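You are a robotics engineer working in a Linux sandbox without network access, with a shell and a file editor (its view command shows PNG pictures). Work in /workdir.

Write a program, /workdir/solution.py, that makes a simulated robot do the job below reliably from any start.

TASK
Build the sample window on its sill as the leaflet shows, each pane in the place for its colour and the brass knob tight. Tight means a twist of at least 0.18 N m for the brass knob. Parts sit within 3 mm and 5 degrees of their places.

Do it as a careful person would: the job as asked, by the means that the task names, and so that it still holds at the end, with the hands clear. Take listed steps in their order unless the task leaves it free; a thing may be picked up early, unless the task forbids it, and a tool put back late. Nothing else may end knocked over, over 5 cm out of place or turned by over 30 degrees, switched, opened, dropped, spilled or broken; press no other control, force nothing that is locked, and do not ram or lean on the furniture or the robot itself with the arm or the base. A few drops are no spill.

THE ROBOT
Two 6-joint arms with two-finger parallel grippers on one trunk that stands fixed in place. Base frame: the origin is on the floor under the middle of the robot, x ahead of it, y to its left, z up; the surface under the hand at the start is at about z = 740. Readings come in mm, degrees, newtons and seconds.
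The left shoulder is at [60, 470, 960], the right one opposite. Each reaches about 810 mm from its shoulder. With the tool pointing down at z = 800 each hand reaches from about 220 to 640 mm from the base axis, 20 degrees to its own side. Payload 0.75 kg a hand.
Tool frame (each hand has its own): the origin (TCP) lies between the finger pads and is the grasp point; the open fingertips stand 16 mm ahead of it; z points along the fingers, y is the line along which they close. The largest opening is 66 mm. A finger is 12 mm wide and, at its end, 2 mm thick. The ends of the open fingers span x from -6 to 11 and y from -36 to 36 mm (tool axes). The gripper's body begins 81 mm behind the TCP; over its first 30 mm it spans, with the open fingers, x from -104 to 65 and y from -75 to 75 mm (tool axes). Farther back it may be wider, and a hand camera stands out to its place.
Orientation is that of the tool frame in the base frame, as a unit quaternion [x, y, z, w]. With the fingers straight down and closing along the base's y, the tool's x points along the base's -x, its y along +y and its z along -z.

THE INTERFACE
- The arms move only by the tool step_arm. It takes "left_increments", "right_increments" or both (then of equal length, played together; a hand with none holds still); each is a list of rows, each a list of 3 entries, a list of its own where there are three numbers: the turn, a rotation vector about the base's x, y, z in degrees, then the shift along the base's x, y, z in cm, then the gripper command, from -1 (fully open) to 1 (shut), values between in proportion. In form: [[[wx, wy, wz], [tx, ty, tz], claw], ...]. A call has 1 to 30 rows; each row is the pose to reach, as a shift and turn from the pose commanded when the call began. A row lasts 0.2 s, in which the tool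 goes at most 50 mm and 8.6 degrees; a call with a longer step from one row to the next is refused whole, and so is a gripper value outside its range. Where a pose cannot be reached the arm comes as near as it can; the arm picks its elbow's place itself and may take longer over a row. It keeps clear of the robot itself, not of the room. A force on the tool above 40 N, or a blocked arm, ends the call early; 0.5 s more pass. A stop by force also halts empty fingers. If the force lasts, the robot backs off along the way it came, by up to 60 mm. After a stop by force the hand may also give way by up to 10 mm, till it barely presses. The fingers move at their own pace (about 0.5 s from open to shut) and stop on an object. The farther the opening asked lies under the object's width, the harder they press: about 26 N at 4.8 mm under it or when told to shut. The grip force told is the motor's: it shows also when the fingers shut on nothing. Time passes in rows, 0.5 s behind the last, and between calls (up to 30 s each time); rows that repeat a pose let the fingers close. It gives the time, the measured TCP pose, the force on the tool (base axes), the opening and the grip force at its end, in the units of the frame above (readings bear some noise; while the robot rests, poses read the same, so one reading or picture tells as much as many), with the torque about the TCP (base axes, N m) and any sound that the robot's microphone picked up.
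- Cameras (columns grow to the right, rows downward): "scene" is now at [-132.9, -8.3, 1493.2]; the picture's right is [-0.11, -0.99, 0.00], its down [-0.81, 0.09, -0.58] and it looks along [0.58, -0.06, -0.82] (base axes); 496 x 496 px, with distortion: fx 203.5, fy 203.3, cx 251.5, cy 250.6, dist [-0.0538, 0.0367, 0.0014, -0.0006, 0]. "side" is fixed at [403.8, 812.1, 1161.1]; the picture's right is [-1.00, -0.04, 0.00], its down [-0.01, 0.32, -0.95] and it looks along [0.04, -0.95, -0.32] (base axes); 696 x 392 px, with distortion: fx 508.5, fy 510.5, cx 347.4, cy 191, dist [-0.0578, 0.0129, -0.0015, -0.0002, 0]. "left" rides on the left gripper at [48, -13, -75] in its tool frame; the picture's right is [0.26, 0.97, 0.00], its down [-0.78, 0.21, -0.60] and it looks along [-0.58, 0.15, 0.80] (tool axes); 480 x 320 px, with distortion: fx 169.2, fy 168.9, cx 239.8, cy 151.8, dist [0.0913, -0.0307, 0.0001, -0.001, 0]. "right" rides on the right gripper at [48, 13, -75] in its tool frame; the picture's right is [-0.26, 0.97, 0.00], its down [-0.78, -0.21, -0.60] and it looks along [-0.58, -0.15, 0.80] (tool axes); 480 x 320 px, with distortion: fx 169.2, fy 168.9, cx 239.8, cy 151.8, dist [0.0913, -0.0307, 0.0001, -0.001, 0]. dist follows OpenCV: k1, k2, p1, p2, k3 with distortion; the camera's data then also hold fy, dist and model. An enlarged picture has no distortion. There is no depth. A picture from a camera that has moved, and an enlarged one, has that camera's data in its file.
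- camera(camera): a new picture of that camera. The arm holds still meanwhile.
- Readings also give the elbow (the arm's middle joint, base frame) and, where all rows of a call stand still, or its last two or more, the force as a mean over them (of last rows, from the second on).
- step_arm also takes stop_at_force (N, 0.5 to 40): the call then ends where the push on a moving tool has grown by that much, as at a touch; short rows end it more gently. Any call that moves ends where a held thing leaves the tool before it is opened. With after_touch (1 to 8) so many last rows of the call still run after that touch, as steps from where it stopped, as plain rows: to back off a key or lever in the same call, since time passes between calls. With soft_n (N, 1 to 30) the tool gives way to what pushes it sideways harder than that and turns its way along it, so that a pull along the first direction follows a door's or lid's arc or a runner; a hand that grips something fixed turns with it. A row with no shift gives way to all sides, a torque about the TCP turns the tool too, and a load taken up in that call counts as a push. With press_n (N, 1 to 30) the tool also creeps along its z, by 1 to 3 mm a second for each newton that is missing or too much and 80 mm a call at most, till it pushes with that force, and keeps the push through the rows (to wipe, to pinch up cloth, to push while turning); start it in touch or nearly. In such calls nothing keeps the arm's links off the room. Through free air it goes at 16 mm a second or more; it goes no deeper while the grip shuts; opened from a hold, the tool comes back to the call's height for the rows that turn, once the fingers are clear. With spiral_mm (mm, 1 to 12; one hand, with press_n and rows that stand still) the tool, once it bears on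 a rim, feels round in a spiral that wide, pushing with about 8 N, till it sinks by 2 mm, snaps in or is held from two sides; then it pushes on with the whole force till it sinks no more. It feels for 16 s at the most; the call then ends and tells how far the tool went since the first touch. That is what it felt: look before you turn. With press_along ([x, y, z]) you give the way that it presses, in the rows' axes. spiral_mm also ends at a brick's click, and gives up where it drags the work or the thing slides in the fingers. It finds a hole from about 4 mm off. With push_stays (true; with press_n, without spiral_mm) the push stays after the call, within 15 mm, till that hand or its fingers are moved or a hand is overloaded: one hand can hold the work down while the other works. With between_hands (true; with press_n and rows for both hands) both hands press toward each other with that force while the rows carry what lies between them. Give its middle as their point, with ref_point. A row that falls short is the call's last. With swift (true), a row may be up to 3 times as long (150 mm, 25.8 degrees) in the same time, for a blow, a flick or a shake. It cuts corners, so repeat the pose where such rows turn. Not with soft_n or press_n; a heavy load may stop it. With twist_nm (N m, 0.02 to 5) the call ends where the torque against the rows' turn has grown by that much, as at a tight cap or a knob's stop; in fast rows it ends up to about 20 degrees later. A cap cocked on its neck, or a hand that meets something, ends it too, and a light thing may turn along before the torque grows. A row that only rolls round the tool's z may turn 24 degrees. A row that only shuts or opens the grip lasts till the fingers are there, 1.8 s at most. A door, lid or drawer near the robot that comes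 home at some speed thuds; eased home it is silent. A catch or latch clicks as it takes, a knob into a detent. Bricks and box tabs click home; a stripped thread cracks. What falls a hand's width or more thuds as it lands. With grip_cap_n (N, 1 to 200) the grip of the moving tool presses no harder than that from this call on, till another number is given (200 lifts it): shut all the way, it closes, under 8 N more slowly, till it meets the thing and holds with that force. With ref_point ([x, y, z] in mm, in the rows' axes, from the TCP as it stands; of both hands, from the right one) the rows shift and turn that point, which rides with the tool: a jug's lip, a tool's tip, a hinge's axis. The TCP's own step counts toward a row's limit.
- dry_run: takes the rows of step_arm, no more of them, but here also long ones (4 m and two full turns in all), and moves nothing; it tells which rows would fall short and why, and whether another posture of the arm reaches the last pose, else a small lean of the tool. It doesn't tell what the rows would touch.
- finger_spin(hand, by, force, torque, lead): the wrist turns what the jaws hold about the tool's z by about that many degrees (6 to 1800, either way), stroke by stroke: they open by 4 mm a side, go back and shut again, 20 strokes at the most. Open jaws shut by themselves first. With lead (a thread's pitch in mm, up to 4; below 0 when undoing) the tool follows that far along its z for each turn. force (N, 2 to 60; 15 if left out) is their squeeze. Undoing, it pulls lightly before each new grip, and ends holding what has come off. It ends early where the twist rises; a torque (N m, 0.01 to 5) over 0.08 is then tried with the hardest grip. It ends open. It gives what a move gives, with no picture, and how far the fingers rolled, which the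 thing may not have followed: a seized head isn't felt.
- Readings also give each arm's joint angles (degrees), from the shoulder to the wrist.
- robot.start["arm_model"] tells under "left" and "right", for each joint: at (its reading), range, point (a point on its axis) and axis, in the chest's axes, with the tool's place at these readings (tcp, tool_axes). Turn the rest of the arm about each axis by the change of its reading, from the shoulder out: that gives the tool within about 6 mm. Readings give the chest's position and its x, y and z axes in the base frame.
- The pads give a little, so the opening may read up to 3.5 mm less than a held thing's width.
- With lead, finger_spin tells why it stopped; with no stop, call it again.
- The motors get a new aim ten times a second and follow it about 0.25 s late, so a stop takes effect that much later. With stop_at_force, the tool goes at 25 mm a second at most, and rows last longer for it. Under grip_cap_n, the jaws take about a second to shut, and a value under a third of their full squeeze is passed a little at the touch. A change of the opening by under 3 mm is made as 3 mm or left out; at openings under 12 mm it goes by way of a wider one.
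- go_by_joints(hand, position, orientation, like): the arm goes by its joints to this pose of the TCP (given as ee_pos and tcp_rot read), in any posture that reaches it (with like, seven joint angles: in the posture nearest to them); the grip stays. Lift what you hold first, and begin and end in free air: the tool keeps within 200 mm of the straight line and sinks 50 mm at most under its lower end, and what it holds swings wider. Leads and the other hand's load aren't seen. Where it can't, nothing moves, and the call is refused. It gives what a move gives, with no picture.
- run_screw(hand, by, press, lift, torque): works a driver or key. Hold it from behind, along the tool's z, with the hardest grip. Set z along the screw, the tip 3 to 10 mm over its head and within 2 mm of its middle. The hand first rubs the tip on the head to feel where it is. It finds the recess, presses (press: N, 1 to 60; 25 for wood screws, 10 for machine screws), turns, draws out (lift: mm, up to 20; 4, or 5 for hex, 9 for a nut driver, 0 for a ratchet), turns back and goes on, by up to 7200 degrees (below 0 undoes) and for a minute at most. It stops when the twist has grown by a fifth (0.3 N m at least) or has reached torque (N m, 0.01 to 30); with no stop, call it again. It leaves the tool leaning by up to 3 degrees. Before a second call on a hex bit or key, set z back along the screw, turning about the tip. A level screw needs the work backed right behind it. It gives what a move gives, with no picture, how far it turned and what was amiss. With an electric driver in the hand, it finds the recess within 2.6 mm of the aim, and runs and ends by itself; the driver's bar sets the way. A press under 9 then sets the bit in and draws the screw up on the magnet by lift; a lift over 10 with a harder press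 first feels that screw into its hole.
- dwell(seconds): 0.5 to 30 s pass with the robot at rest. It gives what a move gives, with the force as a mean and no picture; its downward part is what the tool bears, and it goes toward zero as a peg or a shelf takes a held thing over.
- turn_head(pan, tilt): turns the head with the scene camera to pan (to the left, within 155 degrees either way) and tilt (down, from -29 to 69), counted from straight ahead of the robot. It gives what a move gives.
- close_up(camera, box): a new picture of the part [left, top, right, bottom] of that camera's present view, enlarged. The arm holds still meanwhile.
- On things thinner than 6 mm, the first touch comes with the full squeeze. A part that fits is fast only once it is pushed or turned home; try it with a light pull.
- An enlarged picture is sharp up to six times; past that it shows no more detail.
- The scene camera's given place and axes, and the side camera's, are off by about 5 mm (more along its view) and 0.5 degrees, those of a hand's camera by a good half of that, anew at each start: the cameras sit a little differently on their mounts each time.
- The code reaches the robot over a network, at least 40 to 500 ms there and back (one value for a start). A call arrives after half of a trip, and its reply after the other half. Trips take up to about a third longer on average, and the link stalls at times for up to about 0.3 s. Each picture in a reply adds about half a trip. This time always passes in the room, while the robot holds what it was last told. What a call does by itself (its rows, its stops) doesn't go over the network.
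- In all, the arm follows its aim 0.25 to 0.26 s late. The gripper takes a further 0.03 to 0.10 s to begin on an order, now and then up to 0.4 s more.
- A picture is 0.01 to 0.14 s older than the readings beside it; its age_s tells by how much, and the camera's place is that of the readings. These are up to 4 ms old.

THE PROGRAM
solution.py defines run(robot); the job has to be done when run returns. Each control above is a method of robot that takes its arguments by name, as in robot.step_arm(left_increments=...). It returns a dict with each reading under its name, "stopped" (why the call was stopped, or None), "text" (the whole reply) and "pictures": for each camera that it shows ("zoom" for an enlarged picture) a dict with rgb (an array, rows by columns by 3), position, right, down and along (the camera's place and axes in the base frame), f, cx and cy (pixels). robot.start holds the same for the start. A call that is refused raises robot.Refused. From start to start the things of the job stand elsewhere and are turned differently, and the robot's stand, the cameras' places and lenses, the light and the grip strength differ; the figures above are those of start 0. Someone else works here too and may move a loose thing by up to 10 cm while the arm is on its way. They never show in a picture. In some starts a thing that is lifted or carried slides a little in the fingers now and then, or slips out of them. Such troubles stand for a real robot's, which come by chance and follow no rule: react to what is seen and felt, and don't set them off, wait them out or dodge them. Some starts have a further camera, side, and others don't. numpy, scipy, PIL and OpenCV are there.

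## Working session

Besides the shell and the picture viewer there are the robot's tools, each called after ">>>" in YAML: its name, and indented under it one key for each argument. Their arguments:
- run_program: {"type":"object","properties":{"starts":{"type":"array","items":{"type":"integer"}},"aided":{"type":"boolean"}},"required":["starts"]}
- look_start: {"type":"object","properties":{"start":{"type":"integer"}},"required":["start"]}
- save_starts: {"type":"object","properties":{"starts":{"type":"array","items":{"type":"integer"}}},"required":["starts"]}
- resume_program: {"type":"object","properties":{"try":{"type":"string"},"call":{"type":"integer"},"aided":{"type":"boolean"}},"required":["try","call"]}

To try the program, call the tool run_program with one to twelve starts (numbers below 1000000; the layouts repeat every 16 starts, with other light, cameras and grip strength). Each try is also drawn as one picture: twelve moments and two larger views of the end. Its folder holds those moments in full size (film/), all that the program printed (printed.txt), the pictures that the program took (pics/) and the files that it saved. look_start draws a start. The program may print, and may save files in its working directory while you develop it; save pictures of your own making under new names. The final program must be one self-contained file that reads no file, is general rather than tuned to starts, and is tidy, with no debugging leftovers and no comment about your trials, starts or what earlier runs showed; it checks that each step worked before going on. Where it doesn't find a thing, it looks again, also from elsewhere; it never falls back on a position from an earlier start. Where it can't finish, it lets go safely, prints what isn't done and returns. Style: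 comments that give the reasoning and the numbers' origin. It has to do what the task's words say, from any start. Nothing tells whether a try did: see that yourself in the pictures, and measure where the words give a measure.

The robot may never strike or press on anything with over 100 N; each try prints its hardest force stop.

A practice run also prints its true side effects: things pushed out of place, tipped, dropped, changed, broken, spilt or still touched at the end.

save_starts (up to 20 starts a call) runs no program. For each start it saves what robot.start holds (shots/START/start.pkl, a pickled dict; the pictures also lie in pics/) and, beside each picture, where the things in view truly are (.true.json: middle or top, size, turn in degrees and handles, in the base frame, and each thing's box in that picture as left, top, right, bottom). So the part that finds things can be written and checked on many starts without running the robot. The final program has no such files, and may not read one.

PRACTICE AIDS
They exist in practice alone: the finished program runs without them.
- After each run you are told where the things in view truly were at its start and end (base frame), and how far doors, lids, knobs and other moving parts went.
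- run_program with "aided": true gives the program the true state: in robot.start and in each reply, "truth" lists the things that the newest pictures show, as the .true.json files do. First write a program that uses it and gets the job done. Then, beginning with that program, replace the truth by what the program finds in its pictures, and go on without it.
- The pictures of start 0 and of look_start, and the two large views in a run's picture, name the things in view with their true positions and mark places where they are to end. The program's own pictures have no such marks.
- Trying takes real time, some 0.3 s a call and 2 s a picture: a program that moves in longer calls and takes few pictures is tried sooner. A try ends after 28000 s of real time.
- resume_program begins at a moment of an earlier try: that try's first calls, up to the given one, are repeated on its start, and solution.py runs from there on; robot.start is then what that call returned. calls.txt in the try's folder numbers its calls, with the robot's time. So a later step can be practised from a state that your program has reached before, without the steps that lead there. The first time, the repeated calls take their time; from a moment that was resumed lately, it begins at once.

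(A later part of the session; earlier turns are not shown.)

```bash
cd /workdir && cat src/g_plan.py
```

```text
# ---------------------------------------------------------------- planning

PAD = 8       # the pads bear on a part this far ahead of the tool's origin
TIP = 16      # and the fingers end this far ahead of it
LEEWAY = 8    # room between each open finger and the part as the hand comes
LET_GO = 4    # the same as it leaves
BACK = 45     # length of the straight way in and out, and of the lift off a support
HOVER = 38    # a part is brought this far over its guides; the stud stands 30 over the posts
PARKED = {hand: pointing((340, 450 * side, 1100), -55 * DEG * side, 30 * DEG) for hand, side in SIDES.items()}


class Grip:
    """A way to hold a part: the tool's pose in the part's frame, and the width between the pads."""

    def __init__(self, pose, width, like=None):
        self.pose, self.width, self.like = pose, width, like or self


def grips_round(points, closings):
    """Grips at these points for each (heading of the closing line, width), from all round."""
    return [Grip(backed(frame(point) @ turn('z', heading + flip) @ turn('y', np.pi - lean), PAD), width)
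            for point in points for heading, width in closings for flip in (0, np.pi)
            for lean in np.radians(np.arange(-180, 180, 10))]


POST_GRIPS = grips_round([(0, 0, z) for z in (35, 60, 85, 110, 132)], [(0, 24), (np.pi / 2, 26)])
PANE_GRIPS = grips_round([(x, 0, z) for x in (-42, -21, 0, 21, 42) for z in (-28, 0, 28)
                          if z or abs(x) > 40], [(0, 5)])
KNOB_GRIPS = [g for z in (16, 20) for g in grips_round([(0, 0, z)], [(0, 27.4)])[:36]]
ROUND = [turn('z', a * DEG) for a in range(0, 360, 15)]
GRIPS = {'stile': POST_GRIPS, 'mullion': POST_GRIPS, **{tint: PANE_GRIPS for tint in OPACITY},
         'bar': grips_round([(x, 0, z) for x in (-34, -17, 0, 17, 34) for z in (-4, 4)], [(0, 20)]),
         'rail': grips_round([(x, 0, z) for x in range(-100, 101, 20) for z in (-4, 4)], [(0, 28)]),
         'knob': KNOB_GRIPS + [Grip(way @ g.pose, g.width, g) for g in KNOB_GRIPS for way in ROUND[1:]]}
# Where a part may change hands: over the table's near edge, upright or turned any way.
MEETINGS = np.array([frame(place, axes) for place in ((330, 0, 1000), (400, 0, 1030), (310, 70, 1010), (310, -70, 1010))
                     for axes in [way[:3, :3] for way in ROUND] + list(Rotation.random(500, 0).as_matrix())])


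def part_boxes(name):
    """Boxes round a part in its own frame."""
    if name == 'leaflet':
        return Boxes.of([(frame((0, 0, 132)) @ turn('x', -35 * DEG), box(pm(215), pm(12), pm(165), 'white'))])
    return Boxes.of((np.eye(4), s) for s in SHAPES[PARTS[name]])


def middle_of(name):
    boxes = part_boxes(name)
    return np.average(boxes.middle, 0, boxes.half.prod(1))


class Seat:
    """A place in the window: its pose, and how a part goes down into it.

    entry: height over the place at which the part meets its guides; leading: the points that
    meet them; play: how far off these may be; most_fall: greatest height from which the guides
    bring the part home by themselves.
    """

    def __init__(self, sill, relative, entry, leading, play, most_fall=0):
        self.relative, self.pose, self.play = relative, sill @ relative, np.array(play)
        self.entry, self.leading, self.most_fall = entry, np.array(leading, float), most_fall


# Heights over the sill's top, stacked from its groove's floor, 72 mm panes and the bar's web.
LOWER_PANE = 32
BAR = LOWER_PANE + 36 + 4.5
UPPER_PANE = BAR + 4.5 + 36
RAIL_TOP = POST + 18
THREAD = 6  # set on the stud, the knob rests this far over the rail: six turns of 1 mm
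LEFT_BAY, RIGHT_BAY = -PITCH / 2, PITCH / 2
WINDOW = Boxes.of([(np.eye(4), box(pm(155), pm(25), (0, RAIL_TOP + 15), 'white'))])
STILES, BARS = ('far stile', 'near stile'), ('first bar', 'second bar')

# The leaflet's steps 2 to 7: what goes where (x and z on the sill; x runs to the robot's right).
STEPS = [(('mullion',), 0, 0), (STILES, -PITCH, 0), (STILES, PITCH, 0),
         (('bronze',), RIGHT_BAY, LOWER_PANE), (('frosted',), LEFT_BAY, LOWER_PANE),
         (BARS, LEFT_BAY, BAR), (BARS, RIGHT_BAY, BAR),
         (('green',), RIGHT_BAY, UPPER_PANE), (('blue',), LEFT_BAY, UPPER_PANE),
         (('rail',), 0, POST + 9),
         (('knob',), 0, RAIL_TOP + THREAD)]


def seats_for(sill, name, x, z):
    """The seats at this place in the sill's frame, one for each way round that the part fits."""
    kind, place = PARTS[name], frame((x, 0, z))
    both = place, place @ turn('z', np.pi)
    if kind in ('stile', 'mullion'):
        return [Seat(sill, p, TENON, [(0, 0, -TENON)], (.8, .8)) for p in ([both[x > 0]] if x else both)]
    if kind == 'knob':
        return [Seat(sill, place @ way, STUD - 18 - THREAD, [(0, 0, 0)], (.6, .6)) for way in ROUND]
    half, play = {'rail': (9, (.6, .6)), 'bar': (8, (.8, .5))}.get(kind, (36, (.8, .5)))
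    leading = [(k, 0, -half) for k in ((-PITCH, 0, PITCH) if kind == 'rail' else pm(55))]
    entry = STUD if kind == 'rail' else POST - z + half
    most_fall = {'rail': 0, 'bar': entry - 20}.get(kind, entry - 40)
    return [Seat(sill, p, entry, leading, play, most_fall) for p in both]


class Planner:
    """Chooses grips, hand-overs, pushes and paths that are in reach and clear of all that is known."""
    BODY = {hand: Boxes.of((np.eye(4), s) for s in HAND_BODY + [LENS_BOX[hand]]) for hand in SIDES}
    LINKS = {k: Boxes.of([(np.eye(4), s)]) for k, s in ARM_LINKS.items()}

    def __init__(self, world):
        self.world, self.finger_boxes, self.usable = world, {}, {}

    def fingers(self, opening):
        opening = round(min(opening, FULL_OPENING))
        if opening not in self.finger_boxes:
            self.finger_boxes[opening] = Boxes.of(fingers(np.eye(4), opening, FINGER_BLOCKS))
        return self.finger_boxes[opening]

    def hand(self, hand, opening):
        return self.BODY[hand] + self.fingers(opening)

    def arm(self, hand, q, tip):
        """The arm's boxes at these readings; tip: the boxes that ride with the tool."""
        frames = self.world.bent_chain(hand, q)[0]
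        return sum((link.at(frames[k]) for k, link in self.LINKS.items()), tip.at(frames[6]))

    def loaded(self, hand):
        """The hand as it is, with what it holds."""
        boxes, name = self.hand(hand, self.world.opening[hand]), self.world.held(hand)
        return boxes + part_boxes(name).at(self.world.relative[name]) if name else boxes

    def room(self, *without):
        """Boxes of the furniture and of the parts that no hand holds."""
        names = [n for n, carrier in self.world.carrier.items() if n not in without and carrier not in SIDES]
        return sum((part_boxes(n).at(self.world.pose(n)) for n in names),
                   Boxes.of((pose, s) for _, pose, s in self.world.furniture))

    def strain(self, hand, poses, easy=25):
        """A cost for coming within easy degrees of a joint's end at these tool poses; None beyond."""
        if joint_room(inverse(hand, np.array(poses))).min() < 0:
            return None
        least = min(joint_room(self.world.readings_for(hand, pose)) for pose in poses) / DEG
        return None if least < 4 else 1.5 * max(0, 1 - least / easy) ** 2

    def clear(self, hand, pose, opening, room, body=6, tips=1.5):
        """Whether the hand is clear at a pose; the fingers may come closer than the rest."""
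        if self.fingers(opening).at(pose).clearance(room, tips) < tips:
            return False
        forearm = self.LINKS[2].at(chain(hand, inverse(hand, pose))[2])
        return (self.BODY[hand].at(pose) + forearm).clearance(room, body) >= body

    def grips(self, name):
        """The part's grips at which it is clear of the gripper's body, for each hand."""
        kind = PARTS[name]
        if kind not in self.usable:
            boxes = part_boxes(name)
            self.usable[kind] = [(hand, g) for hand in SIDES for g in GRIPS[kind]
                                 if self.BODY[hand].at(g.pose).clearance(boxes, 5) >= 5]
        return self.usable[kind]

    def burden(self, name, grip, pose):
        """A cost for a part that hangs off to one side of the pads, and for a leaning tool."""
        tool = pose @ grip.pose
        lever = apply(pose, middle_of(name)) - apply(tool, (0, 0, PAD))
        return (norm(lever[:2]) / 35) ** 2 + (np.arccos(np.clip(-tool[2, 2], -1, 1)) / (65 * DEG)) ** 2

    def pick_cost(self, name, hand, grip, pose, room):
        tool = pose @ grip.pose
        ways = [tool, backed(tool, BACK / 2), backed(tool, BACK), raised(tool, BACK / 2), raised(tool, BACK)]
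        if tool[2, 2] > .1 or joint_room(inverse(hand, np.array(ways))).min() < 0:
            return None
        if not all(self.clear(hand, p, grip.width + 2 * LEEWAY, room) for p in ways):
            return None
        strain = self.strain(hand, ways[::2])
        return None if strain is None else strain + self.burden(name, grip, pose)

    def place_cost(self, name, hand, grip, seat, room):
        """Cost of seating a part with this grip, and the height from which it is left to slide."""
        tool = seat.pose @ grip.pose
        heights = np.r_[np.arange(seat.entry + HOVER, seat.most_fall, -15), np.arange(seat.most_fall, 0, -3), 0]
        if tool[2, 2] > .1 or joint_room(inverse(hand, raised(tool, heights[0]))) < 0:
            return None
        opening, fall = grip.width + 2 * LET_GO, np.inf
        for height in heights:
            pose = raised(tool, height)
            if (joint_room(inverse(hand, pose)) < 6 * DEG or not self.clear(hand, pose, opening, room, 5)
                    or self.fingers(grip.width - 1).at(pose).clearance(room) < 2.5):
                break
            fall = height
        if fall > seat.most_fall:
            return None
        ways = [backed(raised(tool, fall), d) for d in (0, BACK / 2, BACK)]
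        # Fine moves go astray near a stretched elbow or a straight wrist, so the entry needs more room.
        strains = self.strain(hand, ways + [raised(tool, heights[0])]), self.strain(hand, [raised(tool, seat.entry)], 45)
        if None in strains or not all(self.clear(hand, p, opening, room, 5) for p in ways):
            return None
        camera = inv(raised(tool, seat.entry) @ self.world.mount[hand])
        seen = apply(camera, apply(raised(seat.pose, seat.entry), seat.leading))
        hidden = np.mean((np.abs(seen[:, :2]) > seen[:, 2:] * (1.3, .85)).any(1))
        return strains[0] + 2 * strains[1] + 2 * self.burden(name, grip, seat.pose) + hidden + fall / 15, fall

    def picks(self, name, pose, room):
        """(cost, hand, grip) of the ways to take a part that lies at this pose, the best first."""
        costs = ((self.pick_cost(name, hand, g, pose, room), hand, g) for hand, g in self.grips(name))
        return sorted((c for c in costs if c[0] is not None), key=lambda c: c[0])

    def places(self, name, seats, among):
        """(cost, hand, grip, seat, fall) of the ways to seat a part, the best first."""
        room = self.room(name)
        costs = ((self.place_cost(name, hand, g, seat, room), hand, g, seat) for hand, g in among for seat in seats)
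        return sorted(((c[0], hand, g, seat, c[1]) for c, hand, g, seat in costs if c), key=lambda c: c[0])

    def handover(self, name, starts, places, limit):
        """The cheapest route under limit on which the part changes hands in the air, or None."""
        poses, room, eases = MEETINGS @ frame(-middle_of(name)), self.room(name), {}

        def ease(hand, grip):
            """Per meeting: degrees of room in the joints, less some for a tilted or levering load."""
            if (hand, grip) not in eases:
                tools = poses @ grip.pose
                least = np.minimum(*(joint_room(inverse(hand, backed(tools, d))) for d in (0, BACK))) / DEG
                lever = norm((tools @ (0, 0, PAD, 1) - MEETINGS[:, :, 3])[:, :2], 1)
                eases[hand, grip] = np.where(least > 12, np.minimum(least, 35) - lever / 4 + 5 * (poses[:, 2, 2] - 1), -np.inf)
            return eases[hand, grip]

        pairs = ((a[0] + b[0] + 2, *a[1:], *b[1:3]) for a in starts for b in places if a[1] != b[1])
        for cost, giver, given, taker, taken in sorted((p for p in pairs if p[0] < limit), key=lambda p: p[0]):
            if norm((given.pose - taken.pose) @ (0, 0, PAD, 1)) < 35 or norm((given.pose - taken.pose) @ (0, 0, -100, 1)) < 130:
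                continue
            both = np.minimum(ease(giver, given), ease(taker, taken))
            giving, taking = self.hand(giver, given.width + 2 * LET_GO), self.hand(taker, taken.width + 2 * LEEWAY)
            if both.max() < 5 or any(giving.at(backed(given.pose, out)).clearance(taking.at(backed(taken.pose, back)), 12) < 12
                                     for out, back in ((0, 0), (0, BACK / 2), (BACK / 2, 0), (0, BACK), (BACK, 0))):
                continue
            for k in np.argsort(-both)[:min(8, (both >= 5).sum())]:
                tools = [(hand, backed(poses[k] @ g.pose, d)) for hand, g in ((giver, given), (taker, taken)) for d in (0, BACK)]
                arms = [self.arm(hand, inverse(hand, tool), self.BODY[hand]) for hand, tool in tools[::2]]
                if (arms[0].clearance(arms[1], 20) >= 20 and part_boxes(name).at(poses[k]).clearance(room, 20) >= 20
                        and all(self.clear(hand, tool, FULL_OPENING, room, 20, 20) for hand, tool in tools)):
                    return cost, giver, given, ('pass', poses[k], taken)
        return None

    def stopover(self, name, starts, places, room, limit):
        """The cheapest route under limit on which the part is laid on a free spot and taken anew."""
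        boxes, best, tried = part_boxes(name), None, 0
        wide, low = Boxes(boxes.middle, boxes.axes, boxes.half + (20, 20, 0)), (boxes.middle - boxes.half)[:, 2].min()
        for spot, way in itertools.product(self.world.free_spots, ROUND[::2]):
            if not starts or not places or starts[0][0] + places[0][0] + 3 >= limit or best and tried > 150:
                break
            pose = frame((*spot, TABLE - low)) @ way
            if wide.at(raised(pose, 3)).clearance(room, 2) < 2:
                continue
            tried += 1
            puts = ((cost + more, hand, g) for cost, hand, g in starts[:15]
                    if (more := self.pick_cost(name, hand, g, pose, room)) is not None)
            gets = (cost + more for cost, hand, g, _, _ in places[:15] for spun in ROUND[::2 if name == 'knob' else 24]
                    if (more := self.pick_cost(name, hand, g, pose @ spun, room)) is not None)
            put = next(puts, None)
            cost = put[0] + next(gets, np.inf) + 3 if put else np.inf
            if cost < limit:
                limit, best = cost, (cost, *put[1:], ('rest', pose))
        return best

    def starts(self, name, room):
        """The ways to take a part, or the grip in which it is held already."""
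        holder = self.world.carrier[name]
        if holder not in SIDES:
            return self.picks(name, self.world.pose(name), room)
        return [(0, holder, Grip(inv(self.world.relative[name]), self.world.opening[holder] + 1))]

    def route(self, name, seats):
        """How a part gets to its seat: cost, first hand and grip, and what that hand then does.

        A hand-over costs as much as a slide of 30 mm, a stop on the table half as much again.
        """
        room = self.room(name)
        starts = self.starts(name, room)
        places = self.places(name, seats, [(hand, g) for hand, g in self.grips(name) if g.like is g]) if starts else []
        direct = self.places(name, seats, [starts[0][1:]]) if self.world.carrier[name] in SIDES else places
        first = {(hand, g.like): (cost, g) for cost, hand, g in starts[::-1]}
        best = min(((first[hand, g][0] + cost, hand, first[hand, g][1], ('seat', seat, fall))
                    for cost, hand, g, seat, fall in direct if (hand, g) in first), key=lambda r: r[0], default=(np.inf,))
        best = self.handover(name, starts, places, best[0]) or best
        if PARTS[name] in ('bar', 'rail', 'knob'):
            best = self.stopover(name, starts, places, room, best[0]) or best
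        return best if len(best) > 1 else None

    def fetch(self, name, seats):
        """A route to a free spot for a part that the built window would hide or cut off, else None."""
        room, sill = self.room(name), self.world.pose('sill')
        later = room + WINDOW.at(sill)
        along, behind, _ = apply(inv(sill), self.world.pose(name)[:3, 3])
        if not (behind > 0 and abs(along) < 200) and self.picks(name, self.world.pose(name), later):
            return None
        places = self.places(name, seats, [(hand, g) for hand, g in self.grips(name) if g.like is g])
        return self.stopover(name, self.starts(name, room), places, later, np.inf)

    def pull(self, block):
        """How to draw a block nearer if a part in it is out of reach: handle, hand, grip and shift.

        The handle is its nearest part; pulled by that, the block follows like a trailer.
        """
        world, here = self.world, self.world.pose(block)
        load = sorted((n for n, carrier in world.carrier.items() if carrier == block), key=lambda n: world.relative[n][1, 3])
        bare, rest = self.room(*PARTS), self.room(block, *load)

        def easy(shift, most):
            picks = (self.picks(name, frame(shift) @ world.pose(name), bare) for name in load[::-1])
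            return all(p and p[0][0] < most for p in picks)

        if len(load) < 2 or easy(np.zeros(3), 2.5):
            return None
        boxes = sum((part_boxes(n).at(world.relative[n]) for n in load), part_boxes(block))
        handles = self.picks(load[0], world.pose(load[0]), self.room(load[0]))
        for length, angle in itertools.product(range(20, 130, 10), (0, -15, 15, -30, 30)):
            shift = (here @ turn('z', angle * DEG))[:3, 1] * -length
            if all(boxes.at(raised(frame(k * shift) @ here, 9)).clearance(rest, 8) >= 8 for k in (.5, 1)) and easy(shift, 1.2):
                for _, hand, grip in handles:
                    if self.pick_cost(load[0], hand, grip, frame(shift) @ world.pose(load[0]), rest) is not None:
                        return load[0], hand, grip, shift
        return None

    def push(self, block, shift):
        """Hand and tool pose at which both open fingertips touch the side that faces away from shift."""
        here, half, room = self.world.pose(block), SHAPES[block][0].half, self.room(block)
        inward = max((here[:3, k] * sign for k in (0, 1) for sign in (1, -1)), key=lambda way: way @ shift)
        tip = (here[:3, 3] - inward * (np.abs(inward @ here[:3, :3]) @ half + 3)) * (1, 1, 0) + (0, 0, TABLE + 11)
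        options = []
        for hand, tilt, roll in itertools.product(SIDES, (25, 35, 45, 55), (0, np.pi)):
            tool = backed(pointing(tip, np.arctan2(inward[1], inward[0]), tilt * DEG) @ turn('z', roll), TIP)
            ways = [backed(tool, BACK), tool, frame(shift) @ tool, backed(frame(shift) @ tool, BACK)]
            strain = self.strain(hand, ways)
            if strain is not None and all(self.clear(hand, p, FULL_OPENING, room) for p in ways):
                options.append((strain + tilt / 100, hand, tool))
        return min(options, key=lambda o: o[0])[1:] if options else None

    def strokes(self, knob):
        """The best way to turn the knob on its stud: hand, grip, first and last heading; or None.

        The stud is mostly out of reach from straight above, so the leaning tool swings round it.
        """
        room, found = self.room('knob'), []
        for hand, grip in itertools.product(SIDES, KNOB_GRIPS[:36]):
            if grip.pose[2, 2] > -.45:
                continue
            run, last = [], None
            for heading in np.radians(np.arange(360, -365, -5)):
                tool = frame(knob) @ turn('z', heading) @ grip.pose
                q = inverse(hand, tool)
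                fine = (joint_room(q) > 8 * DEG and q[2] > 36 * DEG and joint_room(inverse(hand, backed(tool, BACK))) > 4 * DEG
                        and self.clear(hand, tool, grip.width + 2 * LEEWAY, room, 6, 3))
                if not fine or run and np.abs(q - last).max() > 20 * DEG:
                    if len(run) > 4:
                        found.append((hand, grip, run[0], run[-1]))
                    run = []
                if fine:
                    run, last = run + [heading], q
        return max(found, key=lambda s: s[2] - s[3], default=None)

    def path(self, hand, target):
        """Joint readings through which the hand gets to a pose with its load, or None."""
        world, other = self.world, OTHER[hand]
        start, goal, tip = world.joints[hand], world.readings_for(hand, target), self.loaded(hand)
        if joint_room(goal) < 0:
            return None
        room = self.room() + self.arm(other, world.joints[other], self.loaded(other))
        ends = [(world.pose(hand)[:3, 3], self.arm(hand, start, tip).clearance(room)),
                (target[:3, 3], self.arm(hand, goal, tip).clearance(room))]

        def free(a, b):
            # Soft joints stray up to 15 mm on the way; near an end, its own room must do.
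            for q in np.linspace(a, b, int(np.abs(b - a).max() / (1.5 * DEG)) + 3)[1:]:
                place = forward(hand, q)[:3, 3]
                needed = min(18, *(clear - 1 + max(0, norm(place - end) - 20) / 6 for end, clear in ends))
                if self.arm(hand, q, tip).clearance(room, needed) < needed:
                    return False
            return True

        def aside(q, scale):
            pose = forward(hand, q)
            shift = scale * (world.rng.normal(size=3) * 50 + (-20, 20 * SIDES[hand], 70))
            return inverse(hand, frame(shift) @ backed(pose, scale * world.rng.uniform(0, 60)))

        if free(start, goal):
            return [goal]
        for scale in np.linspace(.3, 2.5, 120):
            a, b = aside(start, scale), aside(goal, scale)
            if min(joint_room(a), joint_room(b)) > 3 * DEG and free(start, a) and free(goal, b) and free(a, b):
                return [b, goal] if free(start, b) else [a, goal] if free(a, goal) else [a, b, goal]
        return None
```

```bash
cd /workdir && cat src/h_job.py; cat dev/t_k.py
```

```text
# ---------------------------------------------------------------- the job

def corners_of(world, name):
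    return apply(world.pose(name), np.vstack([s.corners for s in SHAPES[PARTS[name]]]))


class Job:
    """Takes the leaflet's steps, looking before and after each."""

    def __init__(self, robot):
        self.robot, self.rig = robot, Rig(robot)
        self.world = self.rig.world
        self.planner = Planner(self.world)

    def wake(self):
        """Lifts both arms off the table, parks them out of the head's view and aims the head."""
        for hand in SIDES:
            low = 1090 - self.world.pose(hand)[2, 3]
            self.rig.play(hand, [self.rig.aim[hand] - np.eye(6)[1] * np.clip(low / 400, 0, 20 * DEG)])
        for hand in SIDES:
            self.rig.jump(hand, PARKED[hand])
        self.rig.read(self.robot.turn_head(pan=0, tilt=48))
        self.world.scene_camera = camera_pose(self.robot.camera(camera='scene')['pictures']['scene'])

    def go(self, hand, pose):
        corners = self.planner.path(hand, pose)
        if corners is None:
            raise Setback(f'the {hand} arm has no free way')
        self.rig.travel(hand, corners)

    def park(self, hand):
        if norm(gap(self.world.pose(hand), PARKED[hand])[:3]) > 40:
            self.go(hand, PARKED[hand])

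    def watch(self, hand, name, points=None):
        """Looks at a part with the head and a hand; close on some points if they are given."""
        whole = corners_of(self.world, name)
        views = [('scene', whole, 30), (hand,), (hand, whole if points is None else points, 20)]
        return self.rig.look(*views)

    def clasp(self, hand, name, grip):
        """From the way in: moves onto the part and shuts the fingers on it."""
        rig, world = self.rig, self.world
        for back, tolerance in ((22, 4), (0, 1.5)):
            self.watch(hand, name, apply(world.pose(name) @ grip.pose, [(0, y, PAD) for y in pm(grip.width)]))
            rig.reach(hand, backed(world.pose(name) @ grip.pose, back), [(0, 0, PAD)], tolerance)
        rig.grip(hand, 0, 6)
        print('   width', world.opening[hand], 'off', gap(world.pose(name) @ grip.pose, world.pose(hand)) / spread(1, 1))
        if abs(world.opening[hand] - grip.width + 1) > 3:
            raise Setback(f'the {name} is not between the fingers')

    def squared(self, hand, name, grip):
        """The pads centre and square the part; along them it keeps the place that it had."""
        world = self.world
        off = gap(grip.pose, inv(world.pose(name)) @ world.pose(hand)) * (1, 0, 1, 0, 1, 0)
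        world.put(name, hand, inv(grip.pose @ nudge(off)), spread(.05, .05))
        world.loosen(name, spread((1.5, .3, 1.5), (.5, 2, .5)), inv(world.relative[name]) @ frame((0, 0, PAD)))

    def pick(self, hand, name, grip):
        rig, world = self.rig, self.world
        rig.grip(hand, grip.width + 2 * LEEWAY, 3)
        self.go(hand, backed(world.pose(name) @ grip.pose, BACK))
        self.clasp(hand, name, grip)
        self.squared(hand, name, grip)
        rig.slide(hand, raised(world.pose(hand), 45), 4)
        self.watch(hand, name)

    def hand_over(self, giver, name, pose, grip):
        rig, world, taker = self.rig, self.world, OTHER[giver]
        self.go(giver, pose @ inv(world.relative[name]))
        world.loosen(name, spread(1, 1), inv(world.relative[name]))
        self.watch(giver, name)
        rig.grip(taker, grip.width + 2 * LEEWAY, 3)
        self.go(taker, backed(world.pose(name) @ grip.pose, BACK))
        self.clasp(taker, name, grip)
        rig.grip(giver, world.opening[giver] + 2 * LET_GO + 1, 4)
        self.squared(taker, name, grip)
        rig.slide(giver, backed(world.pose(giver), BACK), 6)
        self.park(giver)
        self.watch(taker, name)

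    def seat(self, hand, name, seat, fall):
        rig, world = self.rig, self.world

        def tool(height):
            return raised(world.pose('sill') @ seat.relative, height) @ inv(world.relative[name])

        def off():
            """The leading points against the mouths of their guides, in the sill's axes."""
            sill = world.pose('sill')
            return (apply(inv(sill) @ world.pose(name), seat.leading)
                    - apply(raised(seat.relative, seat.entry), seat.leading))

        def look(slip=.2):
            world.loosen(name, spread(slip, slip), inv(world.relative[name]) @ frame((0, 0, PAD)))
            mouths = apply(raised(world.pose('sill') @ seat.relative, seat.entry), seat.leading)
            rig.look(('scene', corners_of(world, 'sill'), 0), ('scene', mouths, 50), (hand,), (hand, mouths, 25))
            print('      seen', off().ravel(), 'tilt', gap(world.pose('sill') @ seat.relative, world.pose(name))[3:] / DEG,
                  'hand', gap(inv(held), inv(world.relative[name])) / spread(1, 1), rig.reply[hand + '_contact_force'])

        held = world.relative[name]
        self.go(hand, tool(seat.entry + HOVER))
        look(1.5)
        rig.slide(hand, tool(seat.entry + 14))
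        print('   q', world.joints[hand] / DEG)
        trim, swoops = np.zeros(6), 0
        for attempt in range(6):
            for k in range(10):
                height = 6 if swoops < 2 else 1.5
                swoops += 1
                trim += rig.swoop(hand, tool(seat.entry + height), trim, apply(world.relative[name], seat.leading)) / min(swoops, 6)
                print('     swoop', off().ravel())
                if height > 2:
                    look()
                elif (np.abs(off()[:, :2]) < np.array(seat.play) * (1 + k / 8)).all() and off()[:, 2].max() < 2.8:
                    break
            rig.dip(hand, off()[:, 2].mean() + 4.5)
            look(.5)
            if off()[:, 2].max() > -3.5:
                rig.dip(hand, 3)
                look(.5)
            if off()[:, 2].max() < -3.5:
                break
            rig.slide(hand, tool(seat.entry + 12), 4)
            look(1)
        else:
            raise Setback(f'the {name} does not go in')
        rig.slide(hand, tool(seat.entry - 12), 1.5, False)
        look(.5)
        rig.slide(hand, tool(fall - 1), 3, False)
        look(.5)
        print('   let go at', off()[:, 2] + seat.entry)
        self.let_go(hand, name, 'sill', seat.relative)

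    def let_go(self, hand, name, carrier, relative):
        rig, world = self.rig, self.world
        rig.grip(hand, world.opening[hand] + 2 * LET_GO + 1, 4)
        world.put(name, carrier, relative, spread((.7, .7, 2), .7))
        rig.slide(hand, backed(world.pose(hand), BACK), 6)
        self.watch(hand, name)
        print('   left', gap(world.pose(carrier) @ relative, world.pose(name)) / spread(1, 1))

    def fit(self, name, x, z):
        world = self.world
        while True:
            hand, grip, act = self.planner.route(name, seats_for(world.pose('sill'), name, x, z))
            print(name, desc(hand, grip, world.pose(name)), act[0], act[2:] if act[0] == 'seat' else '')
            self.park(OTHER[hand])
            if world.carrier[name] != hand:
                self.pick(hand, name, grip)
            if act[0] == 'seat':
                return self.seat(hand, name, *act[1:])
            self.hand_over(hand, name, *act[1:])


import traceback
def run(robot):
    tap = Tap(robot); TAP[0] = tap
    try:
        job = load_state(tap, STATE); w = job.world; rig = job.rig; P = job.planner; name = 'knob'
        K = lambda h=0: w.pose('mullion') @ frame((0, 0, 165 + h))
        hand, grip, a, b = [s for s in P.strokes(K()) if s[0] == 'left'][0]
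        def tool(h, heading): return frame(K(h)[:3, 3]) @ turn('z', heading) @ grip.pose
        def off(): return apply(inv(K()), w.pose(name)[:3, 3])
        def heading():
            z = w.pose(hand)[:3, 2]; raw = np.arctan2(z[1], z[0]) - np.arctan2(grip.pose[1, 2], grip.pose[0, 2]); return a + .5 - (a + .5 - raw) % (2 * np.pi)
        print(desc(hand, grip, np.eye(4)), a / DEG, b / DEG, heading() / DEG)
        def torques():
            r = rig.reply; M = np.array(r[hand + '_moment']); F = np.array(r[hand + '_contact_force']); fr, mo, _ = w.bent_chain(hand, w.joints[hand]); T = fr[6]
            return mo.T @ np.r_[F / 1000, M + np.cross(T[:3, 3] / 1000, F)]
        def look(slip=.3):
            w.loosen(name, spread(slip, (slip, slip, 0)), frame((0, 0, 15)))
            w.loosen('mullion', spread(.1, .3)); w.loosen('rail', spread(.6, .1)); w.loosen('sill', spread((.3, .3, 0), (0, 0, .3)))
            m = [K(12)[:3, 3]]
            rig.look(('scene', m, 160), (hand, m, 30)); print('    seen', off(), 'sill', np.degrees(np.arctan2(w.pose('sill')[1, 0], w.pose('sill')[0, 0])).round(2))
        def again():
            rig.grip(hand, 38, 3); w.hand_to(name, 'mullion'); h = off()[2]; t = heading()
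            rig.glide(hand, [w.readings_for(hand, tool(h, t)) for t in np.linspace(t, a, int((a - t) / (7 * DEG)) + 2)[1:]])
            rig.reach(hand, tool(h, a), [(0, 0, PAD)], 1.2); rig.grip(hand, 0, 4); w.put(name, 'mullion', frame((0, 0, 165 + h)), spread(.5, .1)); w.hand_to(name, hand)
        for n in range(16):
            h = off()[2] - .5
            path = [w.readings_for(hand, tool(h, t)) for t in np.linspace(a, b, int((a - b) / (3 * DEG)) + 1)[1:]]
            ok = rig.glide(hand, path, False, twist_nm=.2); print('stroke', n, ok, 'heading', heading() / DEG, torques(), rig.reply['text'].split('\n')[-1] if not ok else ''); look()
            if not ok and off()[2] < .7: break
            again()
        save_state(job, tap, 'home'); again(); h = off()[2]; aim0 = rig.aim[hand]
        for k in range(1, 40):
            t = a - k * 2 * DEG; q = w.readings_for(hand, tool(h, t)); drive = np.sign(q - w.readings_for(hand, tool(h, t + 2 * DEG)))
            rig.play(hand, [q + rig.sag[hand] + FRICTION * drive] * 2); print('  ', k * 2, round((a - heading()) / DEG, 1), torques(), rig.reply[hand + '_moment'], rig.reply[hand + '_gripper_force'])
            if k % 10 == 0: look()
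    except Exception: traceback.print_exc(file=__import__('sys').stdout)
    dump(tap); print('\n' * 3000)
```

```bash
cd /workdir && for f in dev/devtools.py dev/layouts.py dev/plantest.py dev/mk.sh dev/build.sh dev/p.sh dev/looks.py dev/lib.py dev/surv.py dev/t_a.py dev/t_survey.py; do echo "=== $f"; cat $f; done; cat /tmp/k7.py; ls runs shots shots/0
```

```text
=== dev/devtools.py
# ---- development only
import pickle, copy, time, os
np.set_printoptions(precision=2, suppress=True, linewidth=200)
class Tap:
    def __init__(s, robot):
        s._r = robot; s.start = robot.start; s.Refused = robot.Refused; s.calls = []; s.n = 0
    def __getattr__(s, k):
        f = getattr(s._r, k)
        def call(**a):
            r = f(**a); s.n += 1
            s.calls.append((k, a, {x: v for x, v in r.items() if x != 'pictures'}))
            extra = [x for x in r.get('text', '').split('\n') if x and not x.startswith(('left_', 'right_', 'clock', 'chest', 'head pan', 'left joints allow', 'right joints allow'))] if k not in ('close_up', 'camera') else []
            if extra or r.get('stopped'): print('   #%d' % s.n, k, r.get('stopped'), extra)
            return r
        return call
LOOKS = []
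def overlay(world, p, scale=1):
    cam = world.camera(p['camera'], p['joints'])[0]; sc = world.scene(p)
    im = cv2.resize(p['rgb'], None, fx=scale, fy=scale, interpolation=cv2.INTER_CUBIC).copy()
    e = visible_edges(p, cam, sc, set(world.carrier) | set(SIDES))
    for u in e['pixel']: cv2.circle(im, tuple(np.round(((u + .5) * scale - .5) * 8).astype(int).tolist()), 6, (255, 0, 0), -1, cv2.LINE_AA, 3)
    return im
_absorb = World.absorb
TAP = [None]
def absorb(self, pictures, names=None):
    before = copy.deepcopy({k: v for k, v in self.__dict__.items() if k != 'furniture'}); t = time.process_time()
    out = _absorb(self, pictures, names)
    t = time.process_time() - t
    if TAP[0] is not None:
        n = len(LOOKS); LOOKS.append(dict(before=before, pictures=pictures, names=names, call=TAP[0].n, out=out))
        print('  look %d (#%d) %.1fs' % (n, TAP[0].n, t), ' '.join(p['camera'][0] for p in pictures), ', '.join('%s %d %.2f' % (k, *v) for k, v in sorted(out.items())))
        ims = [overlay(self, p) for p in pictures]; H = max(i.shape[0] for i in ims)
        cv2.imwrite('look%03d.jpg' % n, np.hstack([np.pad(i, ((0, H - i.shape[0]), (0, 4), (0, 0))) for i in ims])[..., ::-1], [1, 88])
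    return out
World.absorb = absorb
def dump(tap, extra=None):
    pickle.dump(dict(calls=tap.calls, looks=LOOKS, start=tap.start, extra=extra), open('log.pkl', 'wb'))
def at(x, y, z, yaw): return frame((x, y, z)) @ turn('z', yaw * DEG)
def from_truth(world, things):
    kind = {'window mullion': ('mullion', 768), 'frosted pane': ('frosted', 781), 'bronze pane': ('bronze', 781), 'tinted pane': ('blue', 781), 'solar pane': ('green', 781), 'head rail': ('rail', 749), 'brass knob': ('knob', 740), 'post block': ('post block', 768), 'window sill': ('sill', 770), 'pane block': ('pane block', 760)}
    stiles = ['near stile', 'far stile']; bars = ['first bar', 'second bar']
    for t in sorted(things, key=lambda t: t['centre'][0]):
        if t['name'] == 'window stile': n, z = stiles.pop(0), 768
        elif t['name'] == 'glazing bar': n, z = bars.pop(0), 748
        elif t['name'] in kind: n, z = kind[t['name']]
        else: continue
        world.put(n, None, at(*t['centre'][:2], z, t['yaw']), spread((3, 3, .5), (.2, .2, 2)))
def desc(hand,g,pose):
    T=pose@g.pose; c=apply(g.pose,(0,0,PAD))
    return '%s w%d at(%d,%d) tilt %d az %d cam%s'%(hand[0].upper(),g.width,round(c[0]),round(c[2]),round(np.degrees(np.arccos(np.clip(-T[2,2],-1,1)))),round(np.degrees(np.arctan2(T[1,2],T[0,2]))),'up' if T[2,0]>.05 else 'dn' if T[2,0]<-.05 else '')
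def which_layout(truth):
    c={t['name']:t['centre'] for t in truth}
    return min(LAY,key=lambda k:sum(norm(np.array(c[n][:2])-LAY[k][i][:2]) for i,n in enumerate(('window sill','post block','pane block')) if n in c))
def save_state(job, tap, label):
    d = dict(world={k: v for k, v in job.world.__dict__.items() if k != 'furniture'}, rig={k: v for k, v in job.rig.__dict__.items() if k not in ('robot', 'world', 'reply')},
             job={k: v for k, v in job.__dict__.items() if k not in ('robot', 'rig', 'world', 'planner')}, call=tap.n)
    d['rig']['lenses'] = {c: dict(p, rgb=np.broadcast_to(np.uint8(0), p['rgb'].shape).shape) for c, p in d['rig']['lenses'].items()}
    pickle.dump(d, open('state_%s.pkl' % label.replace(' ', '_'), 'wb')); print('== %s (call %d, %.0f s)' % (label, tap.n, job.rig.reply['clock']))
def load_state(tap, blob):
    import base64, zlib
    d = pickle.loads(zlib.decompress(base64.b64decode(blob))); job = Job.__new__(Job); rig = Rig.__new__(Rig); w = World(); w.__dict__.update(d['world'])
    rig.__dict__.update(d['rig']); rig.lenses = {c: dict(p, rgb=np.zeros(p['rgb'], np.uint8)) for c, p in rig.lenses.items()}
    rig.robot, rig.world = tap, w; job.__dict__.update(d['job']); job.robot, job.rig, job.world, job.planner = tap, rig, w, Planner(w); tap.n = d['call']
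    rig.read(tap.dwell(seconds=.5)); return job
=== dev/layouts.py
# sill, post block, pane block, rail, bar, bar, knob
LAY = {
0:((525,-10),(577,264,-80),(538,-294,-88),(427,-16,-96),(359,83,-92),(336,-92,-134),(412,176)),
1:((475,-60),(419,223,-96),(529,-334,-90),(381,-78,-86),(340,367,-174),(294,-259,122),(287,2)),
2:((475,40),(476,344,-97),(443,-257,-93),(339,7,-84),(248,105,88),(247,-49,95),(307,211)),
3:((525,-60),(583,254,-60),(511,-403,-66),(418,-72,-90),(299,-149,-97),(365,-93,-94),(400,-264)),
4:((425,40),(427,298,-82),(416,-286,-89),(300,27,-93),(315,415,-7),(362,-162,180),(538,20)),
5:((525,-60),(567,198,-108),(543,-409,-123),(420,-93,-85),(386,156,-84),(346,-315,36),(359,-22)),
6:((425,90),(395,352,-72),(374,-254,-90),(311,98,-94),(229,68,78),(322,-133,23),(551,77)),
7:((475,-110),(503,176,-73),(546,-413,-72),(361,-74,92),(282,-97,-77),(582,-158,-100),(573,4)),
8:((575,-60),(487,247,-104),(609,-345,-97),(457,-20,-94),(401,106,87),(380,-116,-102),(677,-183)),
9:((525,-110),(436,206,-103),(600,-453,-67),(410,-112,-99),(629,-88,98),(438,-549,-83),(392,-370)),
10:((425,-10),(327,303,-67),(418,-357,-83),(302,-6,-86),(581,205,-51),(272,-196,-2),(544,-69)),
11:((525,90),(406,405,-93),(585,-192.5,-80),(416,110,-98),(314,232,114),(400,-129,0),(636,255)),
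12:((575,40),(661,342,-112),(591,-260,-57),(480,85,-92),(395,82,143),(397,-151,24),(393,-22)),
13:((425,40),(503,328,-93),(399,-296,-65),(312,104,94),(234,22,-116),(559,-126,40),(326,410)),
14:((425,90),(326,369,-73),(469,-211,-116),(306,116,-92),(570,310,-128),(310,-134,-87),(228,-188)),
15:((575,-10),(583,312,-74),(626,-323,-80),(464,-103,91),(387,123,-123),(402,-252,-72),(392,-44))}
def layout_poses(k):
    s,pb,nb,r,b1,b2,kn=LAY[k%16]; P={}
    P['sill']=at(*s,770,-90); P['post block']=B=at(*pb[:2],768,pb[2]); P['pane block']=N=at(*nb[:2],760,nb[2])
    P['near stile']=B@at(0,-70,0,180); P['mullion']=B; P['far stile']=B@at(0,70,0,0)
    for c,y in zip(('bronze','green','frosted','blue'),(-75,-25,25,75)): P[c]=N@at(0,y,21,0)
    P['rail']=at(*r[:2],749,r[2]); P['first bar']=at(*b1[:2],748,b1[2]); P['second bar']=at(*b2[:2],748,b2[2]); P['knob']=at(*kn,740,0)
    return P
def from_layout(world,k):
    P=layout_poses(k); sx,sy=LAY[k%16][0]
    for n,T in P.items():
        b='post block' if n in ('near stile','mullion','far stile') else 'pane block' if n in OPACITY else None
        if b: world.put(n,b,inv(P[b])@T,spread((.6,.6,.3),(.7,.7,1)))
        else: world.put(n,None,T,spread((3,3,.4),(.15,.15,2)))
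    world.put('leaflet',None,at(sx+270,sy,740,-90),spread(.01,.01)); world.put('level',None,at(sx+215,sy-570,740,-2),spread(.01,.01))
    world.free_spots=sorted([p for p in itertools.product(range(240,500,30),range(-300,301,40)) if p[0]>sx-200],key=lambda p:np.hypot(p[0]-300,p[1]))
=== dev/plantest.py
exec(open('/workdir/dev/lib.py').read()); exec(open('/workdir/dev/layouts.py').read())
def nominal():
    w=World()
    w.mount={'left':frame((48.3,-12.8,-74.9),Rotation.from_rotvec([-31.1565,-24.0002,72.4496],degrees=True).as_matrix()),'right':frame((48.3,12.8,-74.9),Rotation.from_rotvec([-25.6783,-33.39,100.8111],degrees=True).as_matrix())}
    for h in SIDES: w.joints[h]=inverse(h,PARKED[h]); w.opening[h]=66
    return w
def desc(hand,g,pose):
    T=pose@g.pose; c=apply(g.pose,(0,0,PAD))
    return '%s w%d at(%d,%d) tilt %d az %d cam%s'%(hand[0].upper(),g.width,round(c[0]),round(c[2]),round(np.degrees(np.arccos(np.clip(-T[2,2],-1,1)))),round(np.degrees(np.arctan2(T[1,2],T[0,2]))),'up' if T[2,0]>.05 else 'dn' if T[2,0]<-.05 else '')
if __name__=='__main__':
  usable={}
  for k in map(int,sys.argv[1:]):
    w=nominal(); from_layout(w,k); P=Planner(w); P.usable=usable; print('layout',k,LAY[k][0]); done=set(); back=None
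    for name in (*BARS,'rail','knob'):
        t=time.time(); r=P.fetch(name,[s for ns,x,z in STEPS if name in ns for s in seats_for(w.pose('sill'),name,x,z)])
        if r: print('  fetch %s %.1fs'%(name,time.time()-t),desc(r[1],r[2],w.pose(name)),w.pose(name)[:2,3],'->',r[3][1][:2,3]); w.put(name,None,r[3][1],spread(1,1))
    for block in ('post block','pane block'):
        t=time.time(); r=P.pull(block)
        if r:
            print('  pull %.1fs'%(time.time()-t),block,r[0],desc(r[1],r[2],w.pose(r[0])),r[3],round(norm(r[3]))); w.relative[block]=frame(r[3])@w.pose(block); back=(block,-r[3])
    for names,x,z in STEPS:
        t=time.time(); rs={n:P.route(n,seats_for(w.pose('sill'),n,x,z)) for n in names if n not in done}
        name=min(rs,key=lambda n:rs[n][0] if rs[n] else 1e9); done.add(name); seats=seats_for(w.pose('sill'),name,x,z); out=''; r=rs[name]; c0=r and r[0]
        for it in range(4):
            if it: r=P.route(name,seats)
            if r is None: out+=' NO ROUTE (%d picks)'%(len(P.starts(name,P.room(name)))); break
            _,hand,g,act=r
            if w.carrier[name] not in SIDES: out+=' pick '+desc(hand,g,w.pose(name))
            if act[0]=='seat':
                gg=g.like; q=inverse(hand,raised(act[1].pose@gg.pose,act[1].entry))/DEG
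                out+=' | seat '+desc(hand,gg,act[1].pose)+' fall %d q3 %d q5 %d'%(act[2],q[2],q[4]); break
            if act[0]=='pass': out+=' | pass(up %.1f)'%act[1][2,2]; w.put(name,OTHER[hand],inv(act[2].pose),spread(1,1)); w.opening[OTHER[hand]]=act[2].width-1
            if act[0]=='rest': out+=' | rest %s'%act[1][:2,3]; w.put(name,None,act[1],spread(1,1))
        w.put(name,'sill',seats[0].relative,spread(1,1)); w.opening={h:66 for h in SIDES}
        print('  %-10s %4.1fs c%.1f'%(name,time.time()-t,c0 or 0),out,flush=True)
    if back: r=P.push(*back); print('  push back',r and desc(r[0],Grip(np.eye(4),0),r[1]))
    s=P.strokes(w.pose('knob')[:3,3]); print('  strokes',desc(s[0],s[1],np.eye(4)),round((s[2]-s[3])/DEG))
=== dev/mk.sh
#!/bin/bash
# usage: mk.sh tail upto [state.pkl]
cd /workdir; python3 - "$2" "$3" > /tmp/state.py <<'P'
import sys,zlib,base64,pickle
print('UPTO =',sys.argv[1])
if sys.argv[2]:
    b=open(sys.argv[2],'rb').read(); print('STATE =',repr(base64.b64encode(zlib.compress(b)).decode())); print('call',pickle.loads(b)['call'],file=sys.stderr)
else: print('STATE = None')
P
dev/build.sh dev/devtools.py dev/layouts.py /tmp/state.py $1
=== dev/build.sh
#!/bin/bash
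# usage: build.sh tail-file...
cd /workdir; cat src/[a-y]_*.py "$@" > solution.py; python3 -m py_compile solution.py && wc -l solution.py
=== dev/p.sh
#!/bin/bash
grep -v -e '^$' -e '  look ' runs/$1*/printed.txt | cut -c1-${2:-190}
=== dev/looks.py
import sys,cv2,numpy as np
d=sys.argv[1]; ims=[cv2.imread('%s/look%03d.jpg'%(d,int(i))) for i in sys.argv[2:]]
W=max(i.shape[1] for i in ims)
cv2.imwrite('/tmp/a.png',np.vstack([np.pad(i,((0,2),(0,W-i.shape[1]),(0,0))) for i in ims]))
=== dev/lib.py
import glob,sys
exec(''.join(open(f).read() for f in sorted(glob.glob('/workdir/src/[a-y]_*.py'))+['/workdir/dev/devtools.py']))
from PIL import Image
def grid(ims,cols,out):
    H=max(i.shape[0] for i in ims); W=max(i.shape[1] for i in ims)
    ims=[np.pad(i,((0,H-i.shape[0]),(0,W-i.shape[1]),(0,0))) for i in ims]; ims+=[ims[0]*0]*(-len(ims)%cols)
    Image.fromarray(np.vstack([np.hstack(ims[i:i+cols]) for i in range(0,len(ims),cols)])).save(out)
=== dev/surv.py
exec(open('/workdir/dev/lib.py').read()); exec(open('/workdir/dev/layouts.py').read())
def survey(s):
    d=glob.glob('/workdir/runs/00[789]_start%d'%s)[0]
    if not os.path.exists(d+'/log.pkl'): return None
    return pickle.load(open(d+'/log.pkl','rb'))
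=== dev/t_a.py
import traceback
def run(robot):
    tap = Tap(robot); TAP[0] = tap
    try:
        if STATE: job = load_state(tap, STATE); w = job.world
        else:
            job = Job(tap); w = job.world
            k = which_layout(robot.start['truth']); from_layout(w, k)
            w.put('leaflet', None, at(LAY[k][0][0] + 270, LAY[k][0][1], 740, -90), spread(.01, .01))
            job.wake()
            job.rig.look(*[('scene', [(x, y + dy, z) for x, z in ((200, TABLE), (740, TABLE), (680, 950)) for dy in (-220, 220)]) for y in (380, 0, -380)])
            job.rig.look(('left',), ('right',))
        todo = [('mullion', 0, 0), ('far stile', -PITCH, 0), ('near stile', PITCH, 0), ('bronze', RIGHT_BAY, LOWER_PANE), ('frosted', LEFT_BAY, LOWER_PANE),
                ('first bar', LEFT_BAY, BAR), ('second bar', RIGHT_BAY, BAR), ('green', RIGHT_BAY, UPPER_PANE), ('blue', LEFT_BAY, UPPER_PANE), ('rail', 0, POST + 9)]
        for name, x, z in todo[:UPTO]:
            if w.carrier[name] == 'sill': continue
            save_state(job, tap, name); job.fit(name, x, z)
        save_state(job, tap, 'end')
    except Exception: traceback.print_exc(file=__import__('sys').stdout)
    dump(tap); print('\n' * 3000)
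=== dev/t_survey.py
def run(robot):
    tap = Tap(robot); rig = Rig(tap); w = rig.world; pics = []
    for hand in SIDES:
        up = raised(forward(hand, rig.aim[hand]), max(0, 1090 - forward(hand, rig.aim[hand])[2, 3]))
        rig.play(hand, [inverse(hand, up)])
    for hand in SIDES:
        rig.jump(hand, pointing((340, 450 * SIDES[hand], 1100), -55 * DEG * SIDES[hand], 30 * DEG))
    rig.read(tap.turn_head(pan=0, tilt=48))
    p = tap.camera(camera='scene')['pictures']['scene']; w.scene_camera = camera_pose(p); pics.append(p)
    for y in (380, 0, -380):
        pics.append(rig.shoot('scene', [(x, y + dy, z) for x, z in ((200, TABLE), (740, TABLE), (680, 950)) for dy in (-220, 220)]))
    pics.append(rig.shoot('scene', [(x, y, z) for x, z in ((650, TABLE), (850, 1010)) for y in (-300, 300)]))
    for hand in SIDES:
        pics.append(rig.shoot(hand))
        pics.append(rig.shoot(hand, apply(w.pose(hand), [(0, 45, 0), (0, -45, 0)]), 20))
        rig.grip(hand, 20)
        pics.append(rig.shoot(hand, apply(w.pose(hand), [(0, 20, 0), (0, -20, 0)]), 20))
    dump(tap, pics)
exec(open('/workdir/dev/plantest.py').read().split("if __name__")[0])
w=nominal(); from_layout(w,7); P=Planner(w)
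for without in ((),('mullion','near stile','far stile'),('sill',),tuple(PARTS)):
    p=P.picks('knob',w.pose('knob'),P.room('knob',*without)); print(without,len(p),[(round(c,1),desc(h,g,w.pose('knob'))) for c,h,g in p[:6]])
runs:
002_start0
002_start1
003_start0
004_start0
005_start0
006_start0
007_start16
007_start17
008_start18
008_start19
008_start20
008_start21
008_start22
008_start23
008_start24
009_start25
009_start26
009_start27
009_start28
009_start29
009_start30
009_start31
010_start0
011_start0
012_start0
013_start0
014_start0
015_start0
016_start0
017_start0
018_start0
019_start0
020_start0
021_start0
022_start0
023_start0
024_start0

shots:
0
1
10
11
12
13
14
15
2
3
4
5
6
7
8
9

shots/0:
pics
start.pkl
```

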